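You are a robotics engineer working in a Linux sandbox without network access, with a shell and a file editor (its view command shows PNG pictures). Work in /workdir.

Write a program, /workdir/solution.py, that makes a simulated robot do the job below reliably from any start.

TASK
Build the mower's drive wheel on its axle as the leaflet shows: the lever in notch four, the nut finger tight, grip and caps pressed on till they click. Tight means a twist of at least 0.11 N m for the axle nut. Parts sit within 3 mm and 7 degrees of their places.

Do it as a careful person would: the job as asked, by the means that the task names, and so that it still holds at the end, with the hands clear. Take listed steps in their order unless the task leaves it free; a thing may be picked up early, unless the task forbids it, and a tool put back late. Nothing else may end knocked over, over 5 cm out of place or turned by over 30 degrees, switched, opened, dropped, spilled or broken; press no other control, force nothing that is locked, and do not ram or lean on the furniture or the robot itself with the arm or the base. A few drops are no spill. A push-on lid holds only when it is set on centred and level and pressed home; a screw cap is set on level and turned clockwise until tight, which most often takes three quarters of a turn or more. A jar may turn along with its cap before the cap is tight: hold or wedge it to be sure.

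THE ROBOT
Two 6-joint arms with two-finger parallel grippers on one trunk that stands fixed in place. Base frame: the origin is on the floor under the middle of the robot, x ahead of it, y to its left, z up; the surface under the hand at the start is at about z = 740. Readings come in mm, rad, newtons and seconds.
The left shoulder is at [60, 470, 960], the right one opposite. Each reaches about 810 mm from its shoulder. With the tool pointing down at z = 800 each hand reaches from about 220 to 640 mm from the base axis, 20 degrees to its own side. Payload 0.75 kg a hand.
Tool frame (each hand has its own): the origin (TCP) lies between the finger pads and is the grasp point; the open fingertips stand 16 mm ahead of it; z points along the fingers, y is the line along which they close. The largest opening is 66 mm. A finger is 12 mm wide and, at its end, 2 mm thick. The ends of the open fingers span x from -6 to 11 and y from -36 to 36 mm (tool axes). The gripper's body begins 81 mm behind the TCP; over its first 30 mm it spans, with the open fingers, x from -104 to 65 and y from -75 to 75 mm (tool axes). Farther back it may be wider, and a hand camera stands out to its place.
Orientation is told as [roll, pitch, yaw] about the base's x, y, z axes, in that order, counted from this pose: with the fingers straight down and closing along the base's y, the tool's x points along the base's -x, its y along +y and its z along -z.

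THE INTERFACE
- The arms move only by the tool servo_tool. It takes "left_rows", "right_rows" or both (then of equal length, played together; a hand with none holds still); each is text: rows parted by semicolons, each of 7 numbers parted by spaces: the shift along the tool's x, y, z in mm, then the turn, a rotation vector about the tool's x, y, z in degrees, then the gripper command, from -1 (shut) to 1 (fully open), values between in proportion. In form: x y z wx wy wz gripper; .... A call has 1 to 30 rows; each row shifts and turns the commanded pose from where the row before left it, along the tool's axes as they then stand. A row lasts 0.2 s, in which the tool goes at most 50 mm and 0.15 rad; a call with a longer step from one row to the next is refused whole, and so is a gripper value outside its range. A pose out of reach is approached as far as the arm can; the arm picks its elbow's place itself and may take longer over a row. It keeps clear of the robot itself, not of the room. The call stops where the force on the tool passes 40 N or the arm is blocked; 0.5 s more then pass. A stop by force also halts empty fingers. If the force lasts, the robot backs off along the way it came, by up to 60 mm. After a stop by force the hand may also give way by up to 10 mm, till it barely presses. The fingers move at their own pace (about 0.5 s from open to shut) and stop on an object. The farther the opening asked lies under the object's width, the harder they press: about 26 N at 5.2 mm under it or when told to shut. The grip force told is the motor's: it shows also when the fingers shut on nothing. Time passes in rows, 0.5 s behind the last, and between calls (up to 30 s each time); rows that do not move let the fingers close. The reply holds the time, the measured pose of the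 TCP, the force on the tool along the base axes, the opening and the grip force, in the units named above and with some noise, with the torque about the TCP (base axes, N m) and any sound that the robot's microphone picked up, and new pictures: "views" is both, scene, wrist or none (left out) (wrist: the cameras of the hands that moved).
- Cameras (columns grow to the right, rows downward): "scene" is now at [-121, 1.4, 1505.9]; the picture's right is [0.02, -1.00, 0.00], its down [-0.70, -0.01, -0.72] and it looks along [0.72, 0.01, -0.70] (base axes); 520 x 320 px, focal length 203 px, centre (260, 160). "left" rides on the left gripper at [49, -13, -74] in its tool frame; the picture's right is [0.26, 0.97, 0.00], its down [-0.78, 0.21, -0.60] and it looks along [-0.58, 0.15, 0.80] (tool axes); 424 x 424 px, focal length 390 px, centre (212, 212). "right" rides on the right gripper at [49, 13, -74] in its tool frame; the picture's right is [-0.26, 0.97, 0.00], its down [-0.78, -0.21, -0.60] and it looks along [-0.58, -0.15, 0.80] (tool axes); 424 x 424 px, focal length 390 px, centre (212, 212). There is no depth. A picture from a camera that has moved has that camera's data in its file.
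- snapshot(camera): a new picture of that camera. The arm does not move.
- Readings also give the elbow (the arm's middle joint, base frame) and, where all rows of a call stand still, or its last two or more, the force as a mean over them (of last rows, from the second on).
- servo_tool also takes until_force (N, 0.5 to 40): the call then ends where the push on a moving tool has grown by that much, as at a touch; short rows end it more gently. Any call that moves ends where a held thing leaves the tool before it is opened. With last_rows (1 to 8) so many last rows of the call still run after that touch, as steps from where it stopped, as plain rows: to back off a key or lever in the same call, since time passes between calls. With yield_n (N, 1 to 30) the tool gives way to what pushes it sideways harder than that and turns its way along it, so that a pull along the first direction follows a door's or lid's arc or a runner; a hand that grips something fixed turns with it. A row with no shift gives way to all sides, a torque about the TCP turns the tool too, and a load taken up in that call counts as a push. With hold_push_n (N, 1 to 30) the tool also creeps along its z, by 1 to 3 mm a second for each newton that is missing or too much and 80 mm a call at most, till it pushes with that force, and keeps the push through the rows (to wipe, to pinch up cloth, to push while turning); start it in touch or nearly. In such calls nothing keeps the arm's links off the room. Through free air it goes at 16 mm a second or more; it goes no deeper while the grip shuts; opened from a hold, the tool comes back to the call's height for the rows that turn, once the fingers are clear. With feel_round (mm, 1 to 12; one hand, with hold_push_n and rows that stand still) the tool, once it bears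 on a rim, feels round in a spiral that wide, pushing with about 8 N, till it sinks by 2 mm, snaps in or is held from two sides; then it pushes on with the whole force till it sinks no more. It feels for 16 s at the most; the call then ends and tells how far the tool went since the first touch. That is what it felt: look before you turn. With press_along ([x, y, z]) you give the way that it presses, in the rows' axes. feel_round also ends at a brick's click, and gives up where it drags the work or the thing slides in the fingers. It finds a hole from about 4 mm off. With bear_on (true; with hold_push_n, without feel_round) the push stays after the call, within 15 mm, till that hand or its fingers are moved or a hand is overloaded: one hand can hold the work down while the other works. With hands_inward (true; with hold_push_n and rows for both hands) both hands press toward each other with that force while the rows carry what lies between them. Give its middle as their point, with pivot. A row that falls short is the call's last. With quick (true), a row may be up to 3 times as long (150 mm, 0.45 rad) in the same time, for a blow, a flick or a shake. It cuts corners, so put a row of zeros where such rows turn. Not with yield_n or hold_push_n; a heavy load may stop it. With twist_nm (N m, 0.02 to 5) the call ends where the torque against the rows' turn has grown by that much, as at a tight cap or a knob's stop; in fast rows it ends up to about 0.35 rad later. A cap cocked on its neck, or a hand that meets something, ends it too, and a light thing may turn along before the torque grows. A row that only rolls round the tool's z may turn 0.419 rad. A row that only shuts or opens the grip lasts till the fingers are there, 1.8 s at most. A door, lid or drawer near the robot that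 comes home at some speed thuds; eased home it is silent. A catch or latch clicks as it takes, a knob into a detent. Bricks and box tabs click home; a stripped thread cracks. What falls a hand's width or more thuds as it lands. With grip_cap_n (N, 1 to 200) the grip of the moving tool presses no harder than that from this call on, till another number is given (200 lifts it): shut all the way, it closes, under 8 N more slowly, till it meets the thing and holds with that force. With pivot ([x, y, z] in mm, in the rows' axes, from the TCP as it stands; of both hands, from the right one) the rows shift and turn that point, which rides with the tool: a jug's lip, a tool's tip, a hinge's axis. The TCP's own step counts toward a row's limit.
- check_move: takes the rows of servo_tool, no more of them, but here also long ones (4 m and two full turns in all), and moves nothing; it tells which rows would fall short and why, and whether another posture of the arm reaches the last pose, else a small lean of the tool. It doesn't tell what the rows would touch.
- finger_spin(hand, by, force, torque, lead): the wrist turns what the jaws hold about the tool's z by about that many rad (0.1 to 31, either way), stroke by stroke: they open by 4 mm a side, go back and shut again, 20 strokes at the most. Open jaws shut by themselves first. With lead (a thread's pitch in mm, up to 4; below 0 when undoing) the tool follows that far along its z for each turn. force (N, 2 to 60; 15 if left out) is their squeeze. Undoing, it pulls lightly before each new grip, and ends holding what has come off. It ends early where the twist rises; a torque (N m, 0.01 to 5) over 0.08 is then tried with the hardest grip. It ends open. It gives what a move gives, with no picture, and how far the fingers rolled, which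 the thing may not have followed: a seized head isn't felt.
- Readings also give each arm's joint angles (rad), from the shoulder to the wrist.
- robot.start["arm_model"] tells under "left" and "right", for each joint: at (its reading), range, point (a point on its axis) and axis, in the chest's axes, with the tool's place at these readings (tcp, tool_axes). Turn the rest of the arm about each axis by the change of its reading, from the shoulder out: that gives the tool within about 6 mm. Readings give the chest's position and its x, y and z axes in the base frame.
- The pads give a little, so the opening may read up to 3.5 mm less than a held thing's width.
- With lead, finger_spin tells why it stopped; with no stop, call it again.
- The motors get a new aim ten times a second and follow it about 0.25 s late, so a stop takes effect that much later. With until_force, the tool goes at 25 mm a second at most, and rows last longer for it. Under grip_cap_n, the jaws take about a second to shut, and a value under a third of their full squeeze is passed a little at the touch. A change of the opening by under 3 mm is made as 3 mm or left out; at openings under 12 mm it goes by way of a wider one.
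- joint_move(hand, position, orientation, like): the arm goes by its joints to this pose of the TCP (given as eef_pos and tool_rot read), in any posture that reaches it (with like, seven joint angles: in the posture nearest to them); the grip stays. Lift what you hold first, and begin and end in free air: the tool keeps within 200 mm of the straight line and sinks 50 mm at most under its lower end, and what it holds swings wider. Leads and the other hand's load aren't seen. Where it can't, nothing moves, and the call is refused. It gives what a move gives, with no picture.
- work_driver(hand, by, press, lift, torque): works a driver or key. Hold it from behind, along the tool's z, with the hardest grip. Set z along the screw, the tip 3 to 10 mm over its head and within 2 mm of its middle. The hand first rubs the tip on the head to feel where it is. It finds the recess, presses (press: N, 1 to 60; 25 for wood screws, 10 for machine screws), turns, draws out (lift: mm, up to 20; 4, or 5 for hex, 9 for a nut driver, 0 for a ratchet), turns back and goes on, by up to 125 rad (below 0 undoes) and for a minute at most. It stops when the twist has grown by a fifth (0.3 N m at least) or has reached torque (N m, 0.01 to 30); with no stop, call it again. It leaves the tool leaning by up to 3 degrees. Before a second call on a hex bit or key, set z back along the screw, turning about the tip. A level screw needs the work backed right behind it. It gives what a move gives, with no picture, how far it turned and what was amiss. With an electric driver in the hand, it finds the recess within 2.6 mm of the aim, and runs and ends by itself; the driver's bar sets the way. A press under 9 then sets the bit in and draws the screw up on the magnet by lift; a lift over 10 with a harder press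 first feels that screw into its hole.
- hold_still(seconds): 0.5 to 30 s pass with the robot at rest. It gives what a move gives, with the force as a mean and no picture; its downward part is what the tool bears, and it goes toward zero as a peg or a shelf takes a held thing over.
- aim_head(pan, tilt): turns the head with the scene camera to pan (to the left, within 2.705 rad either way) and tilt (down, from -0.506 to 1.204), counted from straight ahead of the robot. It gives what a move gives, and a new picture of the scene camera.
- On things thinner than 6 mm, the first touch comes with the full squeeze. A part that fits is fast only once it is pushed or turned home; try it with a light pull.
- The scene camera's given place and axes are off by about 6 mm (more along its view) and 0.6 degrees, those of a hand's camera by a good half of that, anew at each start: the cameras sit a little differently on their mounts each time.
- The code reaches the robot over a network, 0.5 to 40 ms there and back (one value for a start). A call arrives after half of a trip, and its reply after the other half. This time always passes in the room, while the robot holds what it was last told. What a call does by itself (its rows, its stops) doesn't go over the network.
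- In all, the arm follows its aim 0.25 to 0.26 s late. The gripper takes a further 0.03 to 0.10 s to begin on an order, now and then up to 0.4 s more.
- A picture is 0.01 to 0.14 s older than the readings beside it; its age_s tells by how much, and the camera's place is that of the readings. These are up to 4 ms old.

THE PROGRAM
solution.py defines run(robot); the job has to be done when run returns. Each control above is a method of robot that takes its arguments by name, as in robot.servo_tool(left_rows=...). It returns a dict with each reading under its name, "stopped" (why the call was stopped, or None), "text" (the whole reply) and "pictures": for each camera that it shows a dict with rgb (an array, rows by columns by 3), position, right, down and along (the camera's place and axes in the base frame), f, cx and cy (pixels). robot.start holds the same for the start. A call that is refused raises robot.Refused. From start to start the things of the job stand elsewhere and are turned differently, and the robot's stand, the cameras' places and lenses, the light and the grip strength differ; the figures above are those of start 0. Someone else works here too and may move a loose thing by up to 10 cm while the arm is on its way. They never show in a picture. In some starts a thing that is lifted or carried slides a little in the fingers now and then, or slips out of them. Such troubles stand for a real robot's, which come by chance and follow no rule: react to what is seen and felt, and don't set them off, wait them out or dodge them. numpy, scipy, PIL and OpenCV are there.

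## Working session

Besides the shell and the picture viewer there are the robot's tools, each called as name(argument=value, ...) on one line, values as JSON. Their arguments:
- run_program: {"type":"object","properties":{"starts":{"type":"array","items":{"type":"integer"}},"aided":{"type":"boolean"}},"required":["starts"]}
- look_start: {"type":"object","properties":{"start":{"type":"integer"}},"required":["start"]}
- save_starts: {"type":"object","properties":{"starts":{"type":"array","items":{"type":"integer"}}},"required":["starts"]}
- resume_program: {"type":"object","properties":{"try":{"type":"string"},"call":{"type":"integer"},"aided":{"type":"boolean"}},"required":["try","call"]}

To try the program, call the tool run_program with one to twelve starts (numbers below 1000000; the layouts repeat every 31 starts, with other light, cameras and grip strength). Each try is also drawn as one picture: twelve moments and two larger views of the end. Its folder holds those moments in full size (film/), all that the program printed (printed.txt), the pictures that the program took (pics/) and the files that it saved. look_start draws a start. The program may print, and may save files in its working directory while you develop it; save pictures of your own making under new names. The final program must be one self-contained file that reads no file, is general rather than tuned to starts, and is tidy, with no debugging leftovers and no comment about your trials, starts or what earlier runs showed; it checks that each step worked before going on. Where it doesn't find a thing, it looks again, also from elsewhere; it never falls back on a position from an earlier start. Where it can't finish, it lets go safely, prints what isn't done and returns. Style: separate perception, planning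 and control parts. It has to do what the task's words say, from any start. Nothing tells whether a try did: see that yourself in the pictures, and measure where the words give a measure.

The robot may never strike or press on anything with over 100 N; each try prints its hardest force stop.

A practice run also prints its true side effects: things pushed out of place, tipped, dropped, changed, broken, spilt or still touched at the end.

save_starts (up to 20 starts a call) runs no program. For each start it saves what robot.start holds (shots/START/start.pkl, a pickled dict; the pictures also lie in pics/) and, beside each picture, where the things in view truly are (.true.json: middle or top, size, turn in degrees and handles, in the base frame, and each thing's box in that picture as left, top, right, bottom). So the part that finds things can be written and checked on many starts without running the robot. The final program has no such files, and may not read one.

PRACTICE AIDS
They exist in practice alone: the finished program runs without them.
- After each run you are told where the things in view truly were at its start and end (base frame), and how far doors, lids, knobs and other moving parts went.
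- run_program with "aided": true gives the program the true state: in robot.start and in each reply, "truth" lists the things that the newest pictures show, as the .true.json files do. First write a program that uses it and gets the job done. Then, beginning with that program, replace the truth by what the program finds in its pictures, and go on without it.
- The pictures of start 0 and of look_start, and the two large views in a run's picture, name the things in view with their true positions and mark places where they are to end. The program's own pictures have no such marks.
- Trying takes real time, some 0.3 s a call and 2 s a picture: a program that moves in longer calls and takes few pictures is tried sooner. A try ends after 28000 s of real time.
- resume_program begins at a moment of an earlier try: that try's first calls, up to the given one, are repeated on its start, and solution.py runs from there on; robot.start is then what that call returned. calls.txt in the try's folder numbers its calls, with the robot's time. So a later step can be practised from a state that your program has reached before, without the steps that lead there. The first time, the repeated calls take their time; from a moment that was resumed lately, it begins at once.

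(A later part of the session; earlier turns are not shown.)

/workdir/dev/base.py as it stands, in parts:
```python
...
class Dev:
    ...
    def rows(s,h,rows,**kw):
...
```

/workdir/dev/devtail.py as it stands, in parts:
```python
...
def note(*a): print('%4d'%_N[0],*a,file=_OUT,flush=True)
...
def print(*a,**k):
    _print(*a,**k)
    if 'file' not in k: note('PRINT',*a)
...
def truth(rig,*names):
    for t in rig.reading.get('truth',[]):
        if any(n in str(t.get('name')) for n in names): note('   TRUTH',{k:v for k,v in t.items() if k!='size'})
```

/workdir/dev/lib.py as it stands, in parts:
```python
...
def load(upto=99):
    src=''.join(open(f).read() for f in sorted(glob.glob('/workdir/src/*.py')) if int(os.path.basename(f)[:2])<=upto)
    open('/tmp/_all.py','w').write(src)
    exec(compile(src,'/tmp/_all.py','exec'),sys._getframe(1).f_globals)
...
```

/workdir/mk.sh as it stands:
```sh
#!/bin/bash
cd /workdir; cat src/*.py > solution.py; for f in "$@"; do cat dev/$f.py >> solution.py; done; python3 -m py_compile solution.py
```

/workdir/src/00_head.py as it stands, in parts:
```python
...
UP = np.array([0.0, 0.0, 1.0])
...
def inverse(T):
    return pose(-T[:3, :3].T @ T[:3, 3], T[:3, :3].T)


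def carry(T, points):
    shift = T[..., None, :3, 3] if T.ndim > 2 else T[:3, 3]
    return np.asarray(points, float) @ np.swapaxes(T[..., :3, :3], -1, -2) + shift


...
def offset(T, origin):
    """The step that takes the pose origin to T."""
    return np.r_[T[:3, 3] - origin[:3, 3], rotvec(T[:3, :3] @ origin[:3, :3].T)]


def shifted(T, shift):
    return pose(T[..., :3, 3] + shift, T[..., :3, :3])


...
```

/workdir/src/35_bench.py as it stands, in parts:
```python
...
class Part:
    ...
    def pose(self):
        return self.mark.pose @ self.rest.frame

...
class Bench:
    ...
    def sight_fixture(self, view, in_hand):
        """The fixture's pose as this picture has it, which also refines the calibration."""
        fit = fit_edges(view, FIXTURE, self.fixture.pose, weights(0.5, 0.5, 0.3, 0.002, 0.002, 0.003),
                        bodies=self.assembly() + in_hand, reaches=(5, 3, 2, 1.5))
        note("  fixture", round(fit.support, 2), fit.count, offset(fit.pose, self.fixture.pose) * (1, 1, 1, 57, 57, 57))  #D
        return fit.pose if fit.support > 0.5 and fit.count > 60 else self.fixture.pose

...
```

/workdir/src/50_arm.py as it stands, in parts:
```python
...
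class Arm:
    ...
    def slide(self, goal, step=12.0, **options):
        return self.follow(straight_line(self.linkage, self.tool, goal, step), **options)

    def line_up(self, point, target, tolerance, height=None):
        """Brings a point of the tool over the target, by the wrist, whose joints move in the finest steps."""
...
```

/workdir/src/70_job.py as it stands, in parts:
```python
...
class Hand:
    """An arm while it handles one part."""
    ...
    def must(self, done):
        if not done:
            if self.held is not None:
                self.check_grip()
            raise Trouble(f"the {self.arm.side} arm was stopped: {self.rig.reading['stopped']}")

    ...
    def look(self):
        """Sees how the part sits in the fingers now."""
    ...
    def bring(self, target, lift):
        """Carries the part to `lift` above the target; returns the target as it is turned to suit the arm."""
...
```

View /workdir/runs/012_start3/film.png

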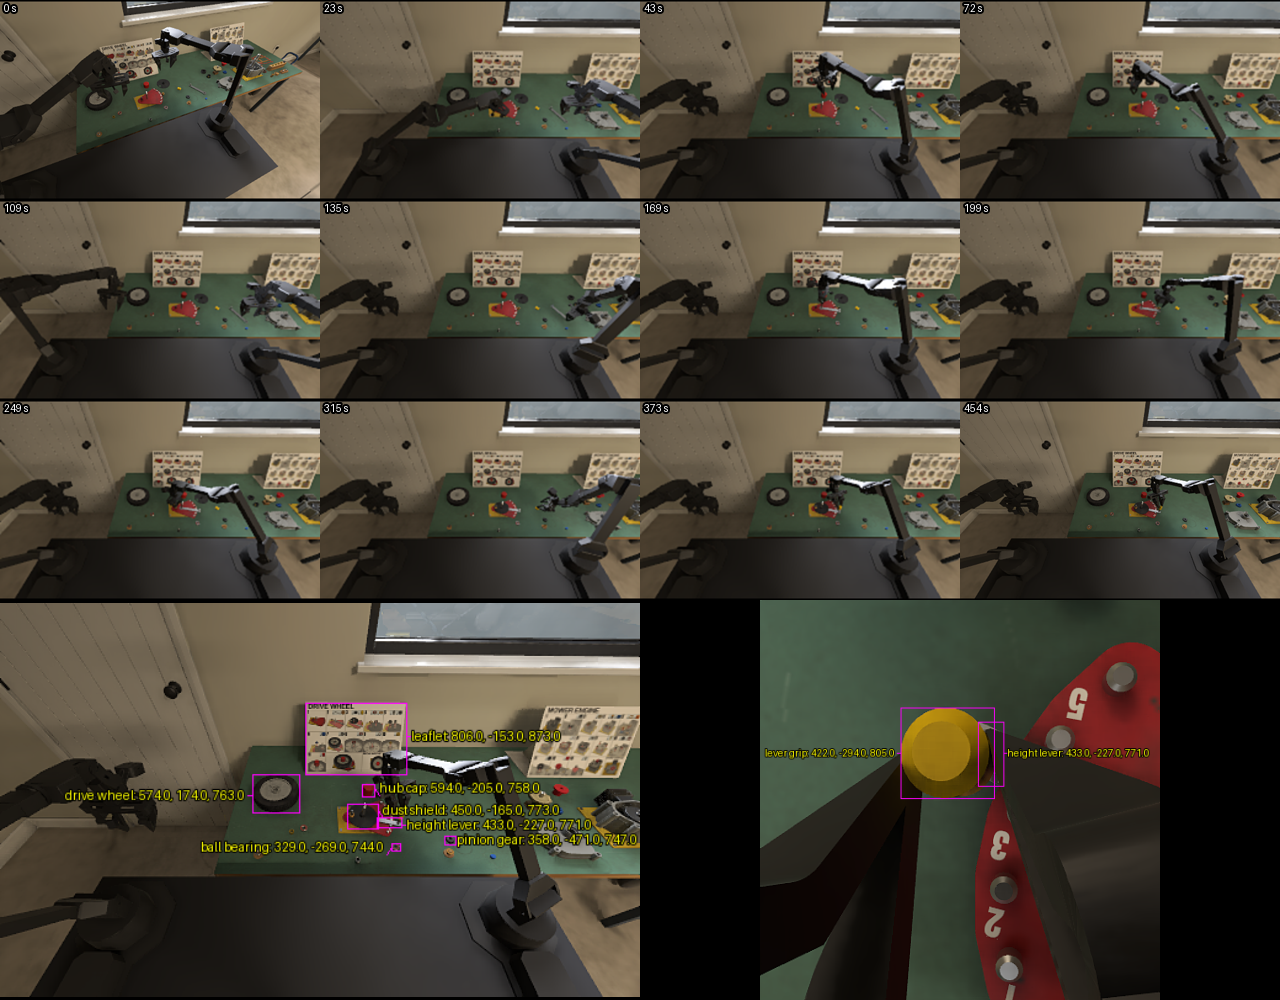

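```bash
cd /workdir; cat > dev/lg.py <<'EOF'
import pickle,sys,numpy as np
np.set_printoptions(precision=1,suppress=True,linewidth=220)
L=pickle.load(open('/workdir/runs/%s/log.pkl'%sys.argv[1],'rb'));a,b=int(sys.argv[2]),int(sys.argv[3]);off=int(sys.argv[4]) if len(sys.argv)>4 else 0
for i in range(a,b+1):
    if i-off>=len(L): break
    n,kw,r=L[i-off];s='left' if ('left_rows' in kw or kw.get('hand')=='left') else 'right';rows=kw.get(s+'_rows','').split(';')
    print(i,s[0],len(rows),'g',rows[-1].split()[-1] if rows[-1] else n,'t',r['clock'],np.array(r[s+'_eef_pos']),'F',np.array(r[s+'_contact_force']),'T',r[s+'_wrist_torque'],'w',r[s+'_gripper_width'],r[s+'_grasp_force'],r[s+'_joint angles'])
EOF
python3 dev/lg.py 012_start3 54 106; sed -n '/ 54 CHECK/,/  90 /p' runs/012_start3/notes.txt | grep -v hunt; ls runs/012_start3/pics | head -100 | tr '\n' ' '
```

```text
54 r 2 g 1.0000 t 168.6 [ 453.5 -164.2  864.9] F [ 0.5  0.3 -2.1] T [0.03, -0.02, 0.02] w 65.9 0.0 [0.658, 0.637, 0.0, 1.278, 0.005, 1.279, -0.606]
55 r 30 g 1.0000 t 175.5 [ 462.6 -302.6  863.4] F [0.8 0.8 1.3] T [-0.02, 0.1, 0.05] w 65.9 0.0 [0.323, 0.454, 0.0, 1.614, 0.173, 1.148, 1.068]
56 r 6 g 1.0000 t 177.2 [ 465.6 -302.3  813. ] F [0.3 0.8 1.3] T [-0.03, 0.13, 0.02] w 65.9 0.1 [0.321, 0.55, 0.0, 1.642, 0.185, 1.026, 1.04]
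57 r 2 g -0.0303 t 178.4 [ 465.6 -302.8  812.5] F [-0.8 -0.2  1.5] T [0.01, 0.06, 0.03] w 32.0 0.1 [0.321, 0.552, 0.0, 1.642, 0.183, 1.026, 1.04]
58 r 8 g -0.0303 t 180.5 [ 462.9 -304.5  783.3] F [ 0.5 -0.3  0.6] T [-0.04, 0.16, 0.0] w 32.0 0.0 [0.319, 0.602, 0.0, 1.67, 0.188, 0.948, 1.025]
59 r 5 g -0.0303 t 182.1 [ 462.7 -304.8  774.7] F [-3.  -0.5  5.5] T [0.01, 0.12, 0.04] w 31.6 0.0 [0.319, 0.623, 0.0, 1.667, 0.19, 0.937, 1.018]
60 r 6 g -0.0303 t 183.8 [ 463.1 -304.4  774.5] F [-11.3  -2.5  14.8] T [0.31, -0.1, 0.11] w 30.8 0.1 [0.323, 0.623, 0.0, 1.665, 0.183, 0.934, 1.031]
61 r 3 g -0.0303 t 184.9 [ 463.3 -304.6  774.4] F [-7.7 -1.2 22.9] T [0.38, 0.15, 0.13] w 30.4 0.0 [0.323, 0.621, 0.0, 1.67, 0.182, 0.929, 1.025]
62 r 3 g -0.0303 t 186.0 [ 463.5 -304.6  774.4] F [-8.9 -2.4 27. ] T [0.41, 0.15, 0.19] w 30.0 0.0 [0.323, 0.62, 0.0, 1.672, 0.182, 0.922, 1.021]
63 r 3 g -0.0303 t 187.2 [ 463.6 -304.6  774.2] F [-9.3 -3.  31.3] T [0.5, 0.17, 0.16] w 30.0 0.1 [0.323, 0.618, 0.0, 1.677, 0.183, 0.913, 1.019]
64 r 3 g -0.0303 t 188.6 [ 462.9 -304.9  774.3] F [-4.5 -2.5  6.3] T [0.18, -0.16, 0.06] w 31.2 0.1 [0.323, 0.616, 0.0, 1.681, 0.185, 0.913, 1.012]
65 r 2 g -1.0000 t 189.8 [ 463.6 -304.7  774.4] F [0.6 0.6 0.2] T [-0.04, 0.17, 0.0] w 0.0 19.9 [0.323, 0.616, 0.0, 1.681, 0.185, 0.909, 1.012]
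66 r 2 g -0.1515 t 190.9 [ 463.7 -304.6  774.5] F [-1.6 -0.6 -0.4] T [-0.01, -0.03, -0.01] w 28.1 0.1 [0.323, 0.616, 0.0, 1.681, 0.185, 0.909, 1.012]
67 r 9 g -0.1515 t 193.5 [ 386.2 -283.3  950.1] F [ 1.4  1.  -2.2] T [0.09, -0.12, -0.05] w 28.1 0.2 [0.445, 0.276, 0.0, 1.604, 0.141, 1.518, 0.459]
68 r 3 g 1.0000 t 194.7 [ 383.6 -280.9  954. ] F [ 1.  0. -2.] T [0.05, -0.12, 0.02] w 65.9 0.1 [0.447, 0.269, 0.0, 1.602, 0.154, 1.529, 0.452]
69 r 9 g 1.0000 t 197.4 [ 460.1 -305.2  794.1] F [0.1 0.7 1.6] T [-0.05, 0.09, 0.05] w 65.9 0.0 [0.321, 0.583, 0.0, 1.662, 0.182, 0.995, 1.058]
70 r 2 g -0.0303 t 198.6 [ 460.  -305.6  793.6] F [0.6 1.  0.5] T [-0.03, 0.04, 0.0] w 32.0 0.1 [0.319, 0.583, 0.0, 1.663, 0.183, 0.993, 1.065]
71 r 5 g -0.0303 t 200.1 [ 460.4 -306.3  774.6] F [-3.4 -0.9  8.1] T [0.05, 0.11, 0.04] w 31.6 0.1 [0.318, 0.621, 0.0, 1.672, 0.192, 0.942, 1.023]
72 r 2 g -0.0303 t 201.3 [ 461.4 -305.5  774.4] F [-13.1  -5.6  18.3] T [0.29, 0.11, 0.21] w 30.0 0.0 [0.321, 0.623, 0.0, 1.669, 0.185, 0.941, 1.021]
73 r 6 g -0.0303 t 203.0 [ 461.9 -305.2  774.2] F [-14.7  -5.6  28.4] T [0.45, 0.27, 0.32] w 28.9 0.1 [0.319, 0.623, 0.0, 1.67, 0.19, 0.935, 1.018]
74 r 3 g -0.0303 t 204.1 [ 462.1 -305.2  774.2] F [-20.6  -9.2  28.4] T [0.38, 0.26, 0.27] w 28.9 0.1 [0.319, 0.623, 0.0, 1.669, 0.19, 0.935, 1.009]
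75 r 3 g -0.0303 t 205.2 [ 461.3 -306.3  774.2] F [-5.  -3.5  5.2] T [0.14, -0.12, 0.01] w 31.2 0.0 [0.316, 0.621, 0.0, 1.674, 0.194, 0.935, 0.984]
76 r 2 g -1.0000 t 206.4 [ 461.8 -305.9  774.2] F [-0.5 -1.2 -0.1] T [0.0, 0.07, -0.03] w 0.0 20.0 [0.316, 0.621, 0.0, 1.672, 0.195, 0.934, 0.984]
77 r 2 g -0.1515 t 207.5 [ 462.2 -305.9  774.1] F [0.  0.6 0.5] T [-0.02, 0.13, 0.02] w 28.1 0.0 [0.316, 0.621, 0.0, 1.672, 0.195, 0.932, 0.984]
78 r 9 g -0.1515 t 210.2 [ 385.3 -282.7  955.1] F [ 0.5 -0.2 -3. ] T [0.02, -0.12, -0.07] w 28.1 0.1 [0.445, 0.271, 0.0, 1.595, 0.147, 1.534, 0.456]
79 r 3 g 1.0000 t 211.3 [ 383.3 -281.4  957.5] F [3.8 2.5 0.2] T [0.01, -0.13, -0.05] w 65.9 0.1 [0.447, 0.262, 0.0, 1.597, 0.154, 1.538, 0.449]
80 r 9 g 1.0000 t 214.0 [ 462.3 -306.2  795.6] F [0.9 0.2 2.1] T [-0.04, 0.11, 0.05] w 65.9 0.0 [0.319, 0.583, 0.0, 1.655, 0.176, 0.998, 1.058]
81 r 2 g -0.0303 t 215.2 [ 462.4 -306.4  795.1] F [ 0.7 -0.1  1.8] T [-0.05, 0.17, 0.06] w 32.0 0.2 [0.318, 0.583, 0.0, 1.656, 0.182, 0.997, 1.058]
82 r 5 g -0.0303 t 216.8 [ 461.9 -306.4  774.5] F [ 0.7 -0.7  7.3] T [0.12, 0.09, -0.01] w 32.0 0.1 [0.316, 0.625, 0.0, 1.665, 0.188, 0.944, 1.03]
83 r 2 g -0.0303 t 217.7 [ 462.8 -306.1  774.3] F [-4.8 -3.7 18.3] T [0.23, 0.16, 0.11] w 30.4 0.0 [0.318, 0.625, 0.0, 1.665, 0.188, 0.939, 1.019]
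84 r 6 g -0.0303 t 219.4 [ 463.  -305.9  774.1] F [-8.2 -5.8 26.2] T [0.36, 0.17, 0.24] w 30.0 0.0 [0.318, 0.621, 0.0, 1.672, 0.19, 0.927, 1.019]
85 r 3 g -0.0303 t 220.5 [ 461.6 -309.2  761.5] F [-0.7 -3.1  5.2] T [0.11, 0.0, -0.08] w 32.0 0.0 [0.311, 0.646, 0.0, 1.681, 0.194, 0.901, 1.016]
86 r 3 g -0.0303 t 221.7 [ 462.2 -306.7  768.1] F [ 0.1 -1.8 -4.3] T [-0.03, -0.11, -0.04] w 32.0 0.0 [0.318, 0.637, 0.0, 1.669, 0.187, 0.925, 1.038]
87 r 2 g -1.0000 t 222.8 [ 462.2 -304.8  769.5] F [-1.   0.2 -0.9] T [0.01, -0.14, -0.02] w 18.7 27.7 [0.321, 0.635, 0.0, 1.665, 0.187, 0.93, 1.042]
88 r 6 g -1.0000 t 224.5 [ 461.3 -305.1  777.8] F [ 3.6  0.5 -2.7] T [0.07, -0.15, 0.0] w 18.7 28.0 [0.321, 0.616, 0.0, 1.665, 0.185, 0.953, 1.045]
89 r 8 g -1.0000 t 226.7 [ 460.4 -305.1  809.6] F [ 0.8  0.3 -2.6] T [0.04, -0.15, -0.05] w 18.7 28.0 [0.321, 0.548, 0.0, 1.66, 0.178, 1.025, 1.061]
90 r 29 g -1.0000 t 233.1 [ 455.6 -123.4  832.5] F [1.2 0.5 1.6] T [-0.12, 0.1, -0.03] w 18.7 27.9 [0.716, 0.902, 0.0, 0.904, 0.009, 1.525, -0.136]
91 r 5 g -1.0000 t 234.7 [ 454.8 -123.4  826.4] F [ 6.4  4.7 -0.8] T [-0.1, 0.09, 0.02] w 18.7 27.8 [0.714, 0.89, 0.0, 0.949, 0.017, 1.477, -0.141]
92 r 2 g -1.0000 t 235.6 [ 455.3 -122.9  826.3] F [ 5.3  5.2 -1.3] T [-0.1, 0.06, -0.06] w 18.7 28.1 [0.714, 0.89, 0.0, 0.949, 0.017, 1.471, -0.141]
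93 r 3 g -1.0000 t 236.7 [ 452.  -126.5  825.9] F [ 5.1  4.3 -1.5] T [0.04, -0.14, 0.01] w 18.7 28.1 [0.71, 0.885, 0.0, 0.963, 0.023, 1.48, -0.145]
94 r 3 g -1.0000 t 237.9 [ 456.8 -123.1  821.1] F [-5.  -3.4  0.8] T [-0.05, 0.11, -0.02] w 18.7 27.5 [0.71, 0.899, 0.0, 0.949, 0.021, 1.461, -0.145]
95 r 3 g -1.0000 t 239.0 [ 454.6 -124.6  820.7] F [-5.1 -4.6  0.2] T [0.13, -0.13, -0.02] w 18.7 28.6 [0.71, 0.902, 0.0, 0.944, 0.024, 1.48, -0.147]
96 r 3 g -1.0000 t 240.1 [ 455.2 -124.2  820.7] F [-3.6 -3.6  0.2] T [-0.09, 0.06, 0.02] w 18.7 27.9 [0.71, 0.904, 0.0, 0.942, 0.024, 1.478, -0.147]
97 r 3 g -1.0000 t 241.2 [ 455.3 -122.9  818.2] F [2.5 1.8 0.3] T [-0.11, 0.07, 0.02] w 18.7 27.7 [0.71, 0.904, 0.0, 0.949, 0.031, 1.463, -0.148]
98 r 2 g -1.0000 t 242.2 [ 454.9 -123.8  813.7] F [2.5 1.5 1. ] T [-0.09, 0.05, -0.02] w 18.7 27.9 [0.709, 0.913, 0.0, 0.951, 0.03, 1.459, -0.148]
99 r 11 g -1.0000 t 244.9 [ 455.2 -123.9  788.6] F [ 2.2  2.5 16.4] T [-0.14, 0.18, 0.02] w 18.7 27.7 [0.712, 0.935, 0.0, 0.993, 0.019, 1.377, -0.138]
100 r 7 g -1.0000 t 246.8 [ 455.1 -124.   788.6] F [ 2.9  3.  14.3] T [-0.15, 0.1, 0.05] w 18.7 27.9 [0.71, 0.932, 0.0, 0.998, 0.024, 1.372, -0.14]
101 r 7 g -1.0000 t 248.7 [ 455.  -124.4  785.8] F [ 3.   2.6 17. ] T [-0.16, 0.06, 0.04] w 18.7 28.1 [0.709, 0.927, 0.0, 1.016, 0.026, 1.351, -0.138]
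102 r 7 g -1.0000 t 250.7 [ 454.8 -124.8  783.7] F [ 4.   4.1 31.7] T [-0.32, -0.03, 0.04] w 18.7 27.3 [0.709, 0.918, 0.0, 1.04, 0.026, 1.325, -0.134]
103 r 3 g -1.0000 t 251.8 [ 454.4 -124.6  783.6] F [6.8 7.2 2.5] T [-0.14, -0.05, 0.02] w 18.7 27.6 [0.71, 0.918, 0.0, 1.04, 0.026, 1.325, -0.134]
104 r 2 g -0.1515 t 253.3 [ 454.3 -124.3  783.8] F [-2.  -0.4  0.3] T [0.04, -0.1, 0.0] w 28.1 0.0 [0.71, 0.918, 0.0, 1.038, 0.026, 1.325, -0.134]
105 r 10 g -0.1515 t 255.9 [ 454.1 -125.1  839.3] F [ 0.3  0.3 -1.9] T [0.13, -0.11, 0.0] w 28.1 0.1 [0.71, 0.836, 0.0, 1.004, 0.024, 1.442, -0.138]
106 r 2 g 1.0000 t 257.0 [ 454.3 -124.8  840.6] F [ 3.   1.7 -1.5] T [0.0, -0.07, 0.03] w 65.9 0.1 [0.71, 0.834, 0.0, 1.004, 0.024, 1.442, -0.138]
  54 CHECKPOINT bronze bushing
  54 bronze bushing right cost 0.2 lean 7.0 via None
  58     pick 12.5 [ 0.7  0.7 15.4]
  59     pick 4 [0.4 0.4 6.7]
  60     line up [-0.9 -0.9 -6.6]
  61     line up [-1.2 -0.7 -6.5]
  62     line up [-1.5 -0.7 -6.5]
  63     line up [-1.7 -0.8 -6.3]
  64 STOP stopped in row 3 (right hand): the force on the tool passed its limit at 43 N (the readings are from after the stop); the commanded pose is now the measured one
  65   shut bronze bushing 0.0 off [ 0.1 -2.   6.6  1.1  0.8  0.9]
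  65 PRINT the bronze bushing is not in the fingers, which stand at 0 mm
  68   found bronze bushing 0.7 [ 463.7 -298.6  756. ] 0
  68 bronze bushing right cost 0.2 lean 7.0 via None
  71     pick 12.5 [-1.8 -1.   6.6]
  72     pick 4 [-0.8 -0.1  6.4]
  73     line up [ 0.4 -0.1 -6.2]
  74     line up [ 0.2 -0.2 -6.2]
  75 STOP stopped in row 3 (right hand): the force on the tool passed its limit at 47 N (the readings are from after the stop); the commanded pose is now the measured one
  76   shut bronze bushing 0.0 off [-0.9  0.6  6.2  0.3 -0.2  2. ]
  76 PRINT the bronze bushing is not in the fingers, which stand at 0 mm
  79   found bronze bushing 0.7 [ 463.8 -298.7  756. ] 0
  79 bronze bushing right cost 0.2 lean 7.0 via None
  82     pick 12.5 [-0.5 -1.   6.5]
  83     pick 4 [ 0.4 -0.6  6.3]
  84     line up [-0.7  0.3 -6.1]
  85     line up [0.8 3.6 6.5]
  86     line up [ 0.2  1.2 -0.1]
  87   shut bronze bushing 18.7 off [-0.9 -0.3  1.4 -0.1 -0.1 -0.7]
  89   held 0.66 286 18.7 [ 1.2  0.2 -0.6  0.4 -1.1  0.1]
  90   held 0.69 285 18.7 [ 0.4  0.  -0.4  0.1  0.5  0. ]
000_left.json 000_left.png 000_right.json 000_right.png 000_scene.json 000_scene.png 004_scene.json 004_scene.png 005_left.json 005_left.png 006_left.json 006_left.png 008_left.json 008_left.png 009_left.json 009_left.png 011_left.json 011_left.png 012_left.json 012_left.png 014_left.json 014_left.png 015_left.json 015_left.png 018_right.json 018_right.png 020_right.json 020_right.png 021_right.json 021_right.png 023_right.json 023_right.png 025_right.json 025_right.png 028_right.json 028_right.png 029_right.json 029_right.png 031_right.json 031_right.png 032_right.json 032_right.png 034_right.json 034_right.png 035_right.json 035_right.png 039_left.json 039_left.png 040_left.json 040_left.png 045_right.json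 045_right.png 054_right.json 054_right.png 057_right.json 057_right.png 074_right.json 074_right.png 077_right.json 077_right.png 091_right.json 091_right.png 092_right.json 092_right.png 104_right.json 104_right.png 105_right.json 105_right.png 115_right.json 115_right.png 116_right.json 116_right.png 134_right.json 134_right.png 135_right.json 135_right.png 145_right.json 145_right.png 146_right.json 146_right.png 165_right.json 165_right.png 166_right.json 166_right.png 176_right.json 176_right.png 179_right.json 179_right.png 188_right.json 188_right.png 198_right.json 198_right.png 205_right.json 205_right.png 212_right.json 212_right.png 219_right.json 219_right.png 228_right.json 228_right.png 
```

```bash
cd /workdir; python3 - <<'EOF'
import cv2,numpy as np
ims=[cv2.resize(cv2.imread('runs/012_start3/pics/%03d_right.png'%i),None,fx=1.3,fy=1.3) for i in (57,74,77,91,92,104)]
cv2.imwrite('v/b.png',np.vstack([np.hstack(ims[:3]),np.hstack(ims[3:])]))
EOF
```

```text
(no output)
```

View /workdir/v/b.png

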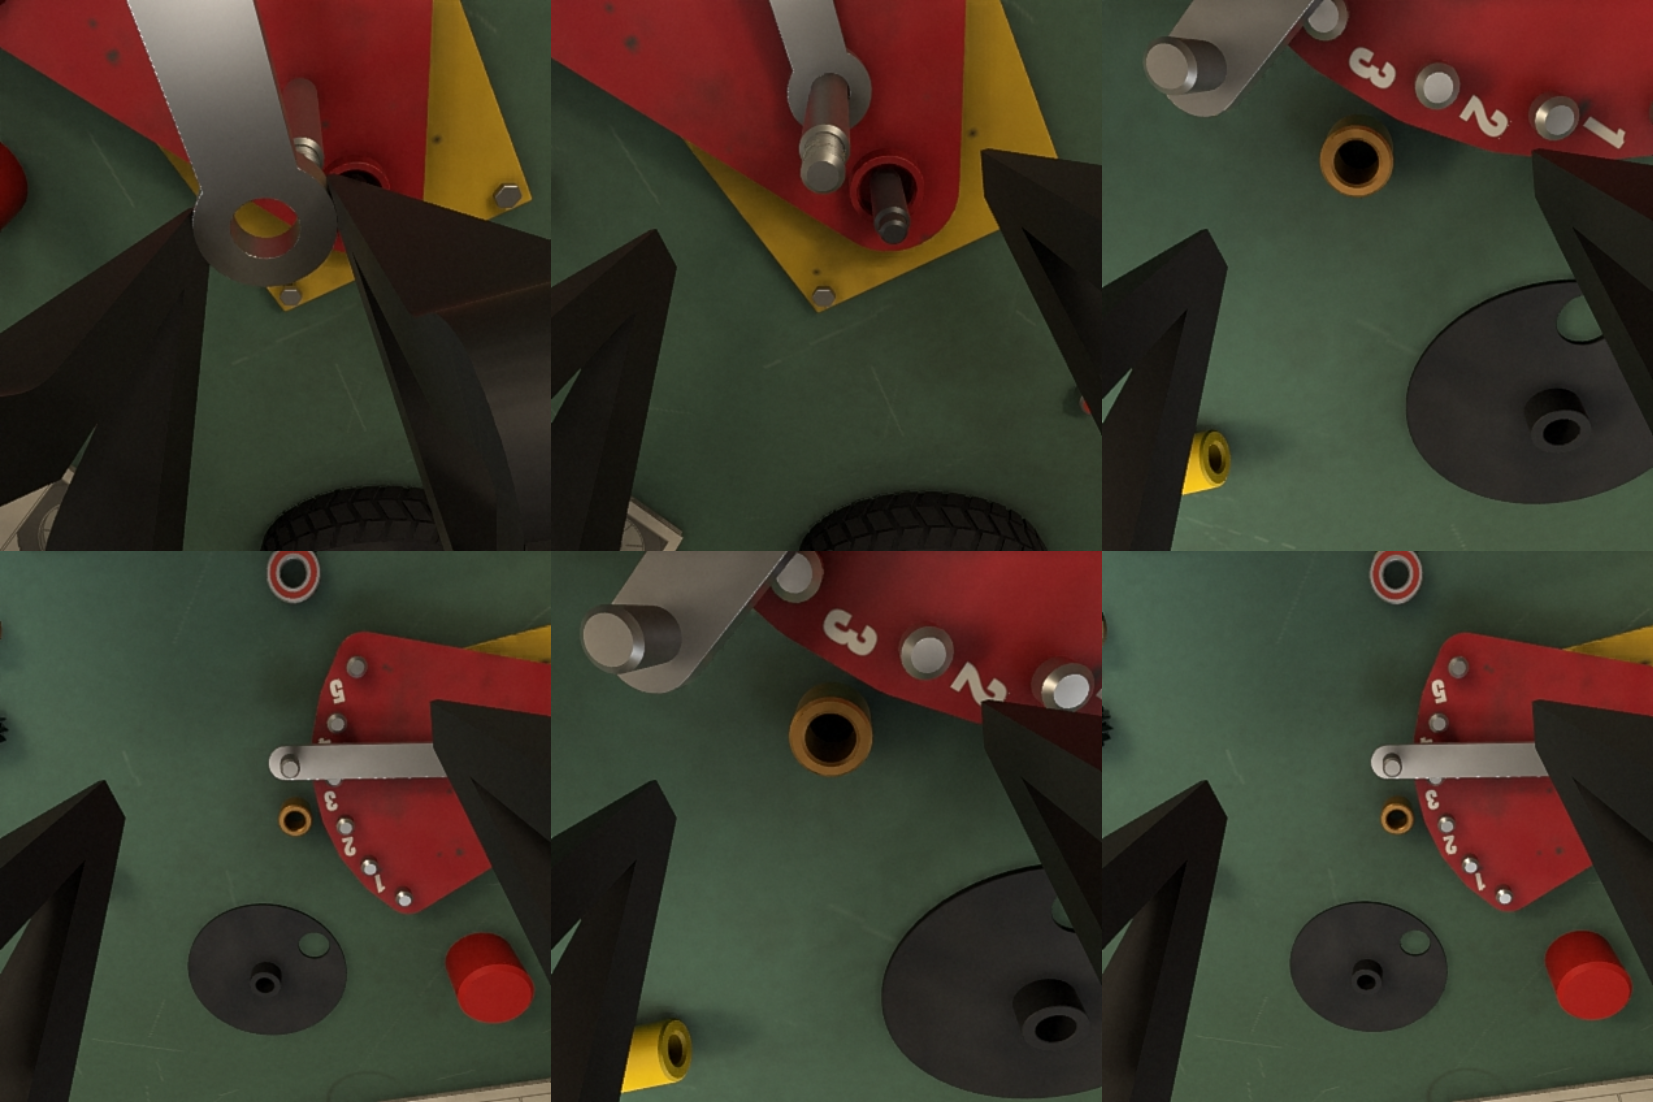

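```bash
cd /workdir; python3 dev/lg.py 012_start3 40 54; python3 dev/lg.py 012_start3 117 134;  python3 - <<'EOF'
import cv2,numpy as np,glob
fs=sorted(glob.glob('runs/012_start3/show/*.jpg'))[:12]
ims=[cv2.resize(cv2.imread(f),(480,480),interpolation=cv2.INTER_AREA) for f in fs]
cv2.imwrite('v/b.png',np.vstack([np.hstack(ims[i:i+4]) for i in (0,4,8)]))
EOF
```

```text
40 r 8 g -1.0000 t 143.3 [ 455.5 -172.6  871.9] F [-3.2 -2.8 -0.7] T [0.09, -0.02, -0.01] w 26.9 28.0 [0.648, 0.609, 0.0, 1.302, -0.009, 1.271, -0.604]
41 r 7 g -1.0000 t 145.3 [ 455.5 -168.8  863.2] F [-0.3  0.9  0.9] T [-0.1, 0.07, 0.02] w 26.9 27.9 [0.649, 0.623, 0.0, 1.309, 0.003, 1.244, -0.606]
42 r 6 g -1.0000 t 147.1 [ 452.6 -167.3  855.5] F [ 0.   0.6 -0.1] T [-0.07, 0.07, -0.01] w 26.9 28.1 [0.651, 0.634, 0.0, 1.318, 0.014, 1.232, -0.609]
43 r 3 g -1.0000 t 148.2 [ 451.3 -167.5  854.2] F [-2.  -1.   0.4] T [0.09, -0.13, 0.02] w 26.9 28.1 [0.649, 0.634, 0.0, 1.321, 0.021, 1.232, -0.614]
44 r 3 g -1.0000 t 149.3 [ 451.  -167.2  853.4] F [-1.1 -0.3 -0.5] T [-0.08, 0.07, 0.03] w 26.9 27.5 [0.649, 0.635, 0.0, 1.321, 0.023, 1.232, -0.613]
45 r 3 g -1.0000 t 150.5 [ 451.1 -167.   853.2] F [0.  0.5 0.2] T [-0.05, 0.05, 0.0] w 26.9 27.9 [0.649, 0.635, 0.0, 1.321, 0.023, 1.23, -0.613]
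46 r 3 g -1.0000 t 151.6 [ 451.2 -166.9  853.2] F [-3.2 -2.  -0.5] T [0.0, 0.03, -0.01] w 26.9 27.8 [0.649, 0.635, 0.0, 1.321, 0.023, 1.23, -0.613]
47 r 7 g -1.0000 t 153.5 [ 452.  -166.2  846.7] F [ 0.1 -0.1  0.9] T [-0.08, 0.07, -0.01] w 26.9 27.3 [0.649, 0.649, 0.0, 1.321, 0.024, 1.216, -0.613]
48 r 21 g -1.0000 t 158.3 [ 452.9 -163.4  779.1] F [-2.3  2.4  2.8] T [-0.12, 0.1, -0.01] w 23.8 27.6 [0.658, 0.761, 0.0, 1.361, 0.012, 1.056, -0.616]
49 r 7 g -1.0000 t 160.2 [ 452.5 -163.4  777.1] F [-0.6  2.   2.7] T [-0.04, -0.04, 0.02] w 23.8 28.1 [0.658, 0.764, 0.0, 1.363, 0.012, 1.051, -0.613]
50 r 3 g -1.0000 t 161.3 [ 452.9 -163.2  777.6] F [-5.  -1.8 -2. ] T [0.1, -0.09, -0.03] w 23.8 27.6 [0.66, 0.764, 0.0, 1.36, 0.009, 1.054, -0.606]
51 r 3 g -1.0000 t 162.4 [ 453.1 -163.4  778.1] F [-4.8 -0.2 -1.1] T [0.16, -0.1, -0.03] w 23.8 27.7 [0.66, 0.766, 0.0, 1.358, 0.007, 1.056, -0.599]
52 r 2 g 0.0909 t 164.0 [ 453.2 -163.5  778.1] F [-0.9  0.2 -0.1] T [0.02, -0.03, -0.01] w 35.9 0.0 [0.66, 0.766, 0.0, 1.358, 0.009, 1.056, -0.6]
53 r 15 g 0.0909 t 167.5 [ 453.2 -164.6  864. ] F [-0.1  0.4 -2.4] T [0.02, -0.1, 0.02] w 35.9 0.0 [0.658, 0.639, 0.0, 1.279, 0.005, 1.279, -0.606]
54 r 2 g 1.0000 t 168.6 [ 453.5 -164.2  864.9] F [ 0.5  0.3 -2.1] T [0.03, -0.02, 0.02] w 65.9 0.0 [0.658, 0.637, 0.0, 1.278, 0.005, 1.279, -0.606]
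117 r 21 g -1.0000 t 279.8 [ 453.7 -167.7  872.4] F [0.7 0.8 1.3] T [-0.12, 0.09, 0.01] w 20.7 27.8 [0.639, 0.698, 0.0, 1.148, 0.04, 1.45, 0.143]
118 r 5 g -1.0000 t 281.4 [ 454.6 -168.1  862.5] F [1.4 2.4 1.7] T [-0.09, 0.09, 0.0] w 20.7 27.8 [0.635, 0.709, 0.0, 1.164, 0.045, 1.421, 0.136]
119 r 2 g -1.0000 t 282.4 [ 455.6 -166.8  861.9] F [ 0.4 -0.1  0.3] T [-0.07, 0.15, 0.07] w 20.7 27.8 [0.635, 0.709, 0.0, 1.164, 0.045, 1.412, 0.147]
120 r 3 g -1.0000 t 283.5 [ 451.6 -168.7  857.6] F [1.1 0.3 0. ] T [0.04, -0.07, -0.01] w 20.7 28.2 [0.637, 0.71, 0.0, 1.18, 0.045, 1.412, 0.147]
121 r 3 g -1.0000 t 284.6 [ 452.8 -167.1  857.7] F [-2.8 -3.   0.2] T [-0.11, 0.08, -0.04] w 20.7 28.3 [0.637, 0.71, 0.0, 1.18, 0.049, 1.403, 0.147]
122 r 3 g -1.0000 t 285.8 [ 455.1 -168.9  858. ] F [-4.3 -2.3 -0.6] T [-0.03, 0.12, 0.01] w 20.7 28.2 [0.637, 0.71, 0.0, 1.176, 0.035, 1.401, 0.145]
123 r 3 g -1.0000 t 286.9 [ 454.9 -166.3  858.3] F [-1.7 -2.   0.4] T [-0.11, 0.06, 0.04] w 20.7 28.0 [0.639, 0.71, 0.0, 1.175, 0.042, 1.398, 0.147]
124 r 3 g -1.0000 t 288.0 [ 453.5 -166.3  858.7] F [-1.6 -1.4 -0.9] T [0.08, -0.12, -0.02] w 20.7 28.8 [0.639, 0.71, 0.0, 1.175, 0.047, 1.405, 0.147]
125 r 7 g -1.0000 t 289.9 [ 454.  -165.9  848.5] F [0.1 0.2 1.4] T [-0.09, 0.11, 0.0] w 20.7 28.2 [0.639, 0.726, 0.0, 1.18, 0.047, 1.384, 0.145]
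126 r 19 g -1.0000 t 294.3 [ 454.7 -167.1  791.9] F [-1.9 -1.4  9.6] T [-0.29, 0.12, -0.06] w 20.7 28.0 [0.637, 0.806, 0.0, 1.23, 0.045, 1.246, 0.14]
127 r 7 g -1.0000 t 296.2 [ 454.6 -167.3  791.1] F [ 2.1  1.2 12.6] T [-0.22, 0.14, -0.05] w 20.7 28.3 [0.639, 0.806, 0.0, 1.234, 0.044, 1.243, 0.147]
128 r 7 g -1.0000 t 298.1 [ 454.7 -167.4  791. ] F [-2.3 -1.9 21.7] T [-0.11, 0.06, -0.02] w 20.7 27.8 [0.639, 0.803, 0.0, 1.239, 0.04, 1.234, 0.152]
129 r 7 g -1.0000 t 300.0 [ 454.7 -167.4  788.7] F [ 3.9  2.5 27.9] T [-0.25, 0.12, -0.1] w 20.7 27.7 [0.641, 0.799, 0.0, 1.255, 0.037, 1.213, 0.157]
130 r 3 g -1.0000 t 301.2 [ 454.4 -167.   788.5] F [-3.  -1.2  0.5] T [0.14, -0.13, -0.03] w 20.7 28.1 [0.642, 0.801, 0.0, 1.253, 0.035, 1.215, 0.161]
131 r 3 g -1.0000 t 302.3 [ 454.4 -167.   788.6] F [2.6 0.7 0.1] T [-0.04, 0.07, -0.01] w 20.7 28.3 [0.642, 0.801, 0.0, 1.253, 0.035, 1.215, 0.161]
132 r 2 g -0.1061 t 303.4 [ 454.1 -166.8  788.7] F [0.5 1.1 0.8] T [-0.03, 0.08, 0.0] w 29.6 0.0 [0.642, 0.799, 0.0, 1.255, 0.035, 1.215, 0.161]
133 r 14 g -0.1061 t 306.8 [ 450.1 -167.5  871.2] F [ 0.   0.  -3.1] T [0.07, -0.08, 0.03] w 29.6 0.1 [0.648, 0.668, 0.0, 1.204, 0.03, 1.398, 0.166]
134 r 2 g 1.0000 t 307.9 [ 450.6 -167.4  873.2] F [ 1.2  0.5 -1.6] T [0.01, -0.04, -0.01] w 65.5 0.1 [0.648, 0.665, 0.0, 1.204, 0.03, 1.398, 0.166]
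```

View /workdir/v/b.png

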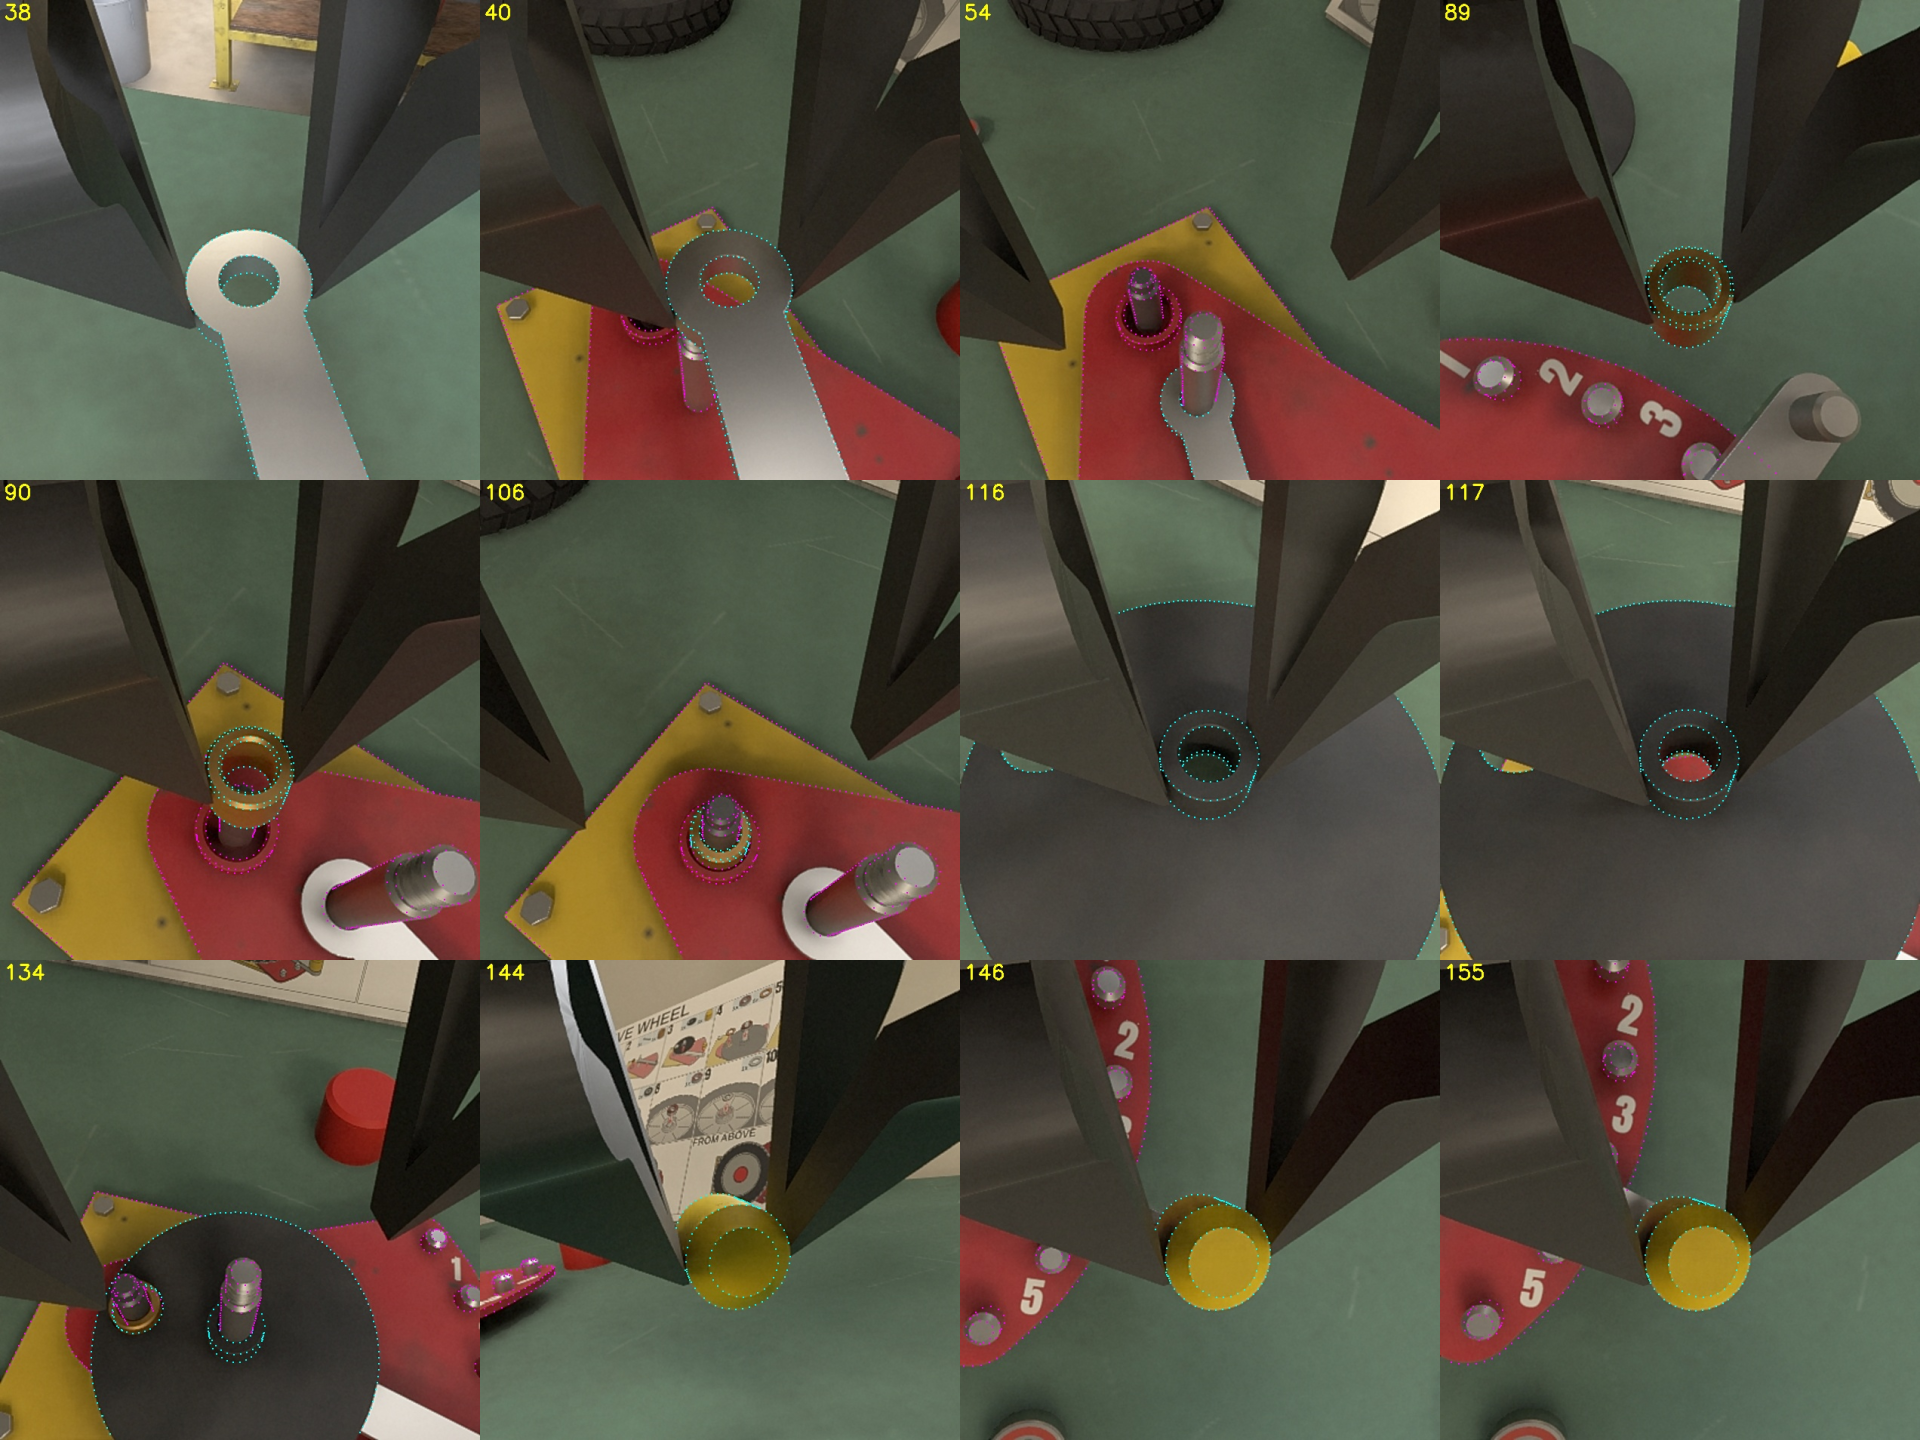

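```bash
cd /workdir; cat > dev/opt.py <<'EOF'
LAST=1
RESUME=('012_start3',27)
def thread(self, step):
        arm, bench = self.arm, self.bench
        depth = step.entry - step.seat[2, 3]
        seat, view = self.bring(bench.fixture.pose @ bench.seat(step), depth + 18)
        fixture = bench.sight_fixture(view, [(self.kind.shape, view.tool @ self.held)])
        seat = pose(carry(fixture, bench.seat(step)[:3, 3]), seat[:3, :3])
        over = shifted(seat, (0,0, depth))
        for rise in (8, 3):
            self.must(arm.slide(shifted(over, rise * UP) @ inverse(self.held), 4))
        arm.line_up(self.held[:3, 3], over[:3, 3], 0.6)
        for h in np.arange(depth-6,-4,-6):
            arm.slide(shifted(seat, h * UP) @ inverse(self.held), 4, free=False, picture=True)
            note(' h',h,offset(self.part_pose, seat) * (1, 1, 1, 57, 57, 57),self.rig.reading['right_mean force'])
            self.look();truth(self.rig,'lever')
        return seat
Hand.thread=thread
EOF
./mk.sh devtail opt
```

```text
(no output)
```

resume_program(try="012_start3", call=27, aided=true)

```text
start 3: the program ran to its end; ended at 379 s after 81 calls; force stops 0; side effects: none; picture: runs/013_start3/film.png
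truly, at the start (base frame, mm): bronze bushing middle [458.0, -300.0, 748.0], turned -77.0 degrees; height lever middle [402.0, -586.0, 753.0], turned 28.0 degrees; dust shield middle [572.0, -351.0, 747.0], turned -67.0 degrees; pinion gear middle [358.0, -471.0, 747.0], turned -13.0 degrees; ball bearing middle [407.0, 55.0, 744.0], turned 113.0 degrees; drive wheel middle [574.0, 174.0, 763.0], turned -175.0 degrees; steel washer middle [300.0, 205.0, 755.0], turned -90.0 degrees; lever grip middle [459.0, -446.0, 751.0], turned 49.0 degrees; axle nut middle [391.0, 99.0, 745.0], turned 167.0 degrees; hub cap middle [594.0, -205.0, 758.0], turned 138.0 degrees; leaflet middle [806.0, -153.0, 873.0], turned -90.0 degrees
truly, at the end (base frame, mm): height lever middle [395.0, -200.0, 790.0], turned -147.0 degrees; dust shield middle [572.0, -351.0, 747.0], turned -67.0 degrees; bronze washer middle [305.0, -450.0, 755.0], turned -90.0 degrees; pinion gear middle [358.0, -471.0, 747.0], turned -13.0 degrees; ball bearing middle [329.0, -269.0, 744.0], turned -112.0 degrees; drive wheel middle [574.0, 174.0, 763.0], turned -175.0 degrees; lever grip middle [459.0, -446.0, 751.0], turned 49.0 degrees; pinion cap middle [292.0, -597.0, 744.0], turned 96.0 degrees; hub cap middle [594.0, -205.0, 758.0], turned 138.0 degrees; crank gear middle [500.0, -770.0, 751.0], turned -55.0 degrees
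the height lever is not in the fingers, which stand at 23 mm
Traceback (most recent call last):
  File "solution.py", line 1981, in run
    try: _run(Spy(robot))
         ~~~~^^^^^^^^^^^^
  File "solution.py", line 1949, in run
    build(scout, step)
    ~~~~~^^^^^^^^^^^^^
  File "solution.py", line 1924, in build
    raise Trouble(f"no way to take the {step.kind.name}")
<run_path>.Trouble: no way to take the height lever
```

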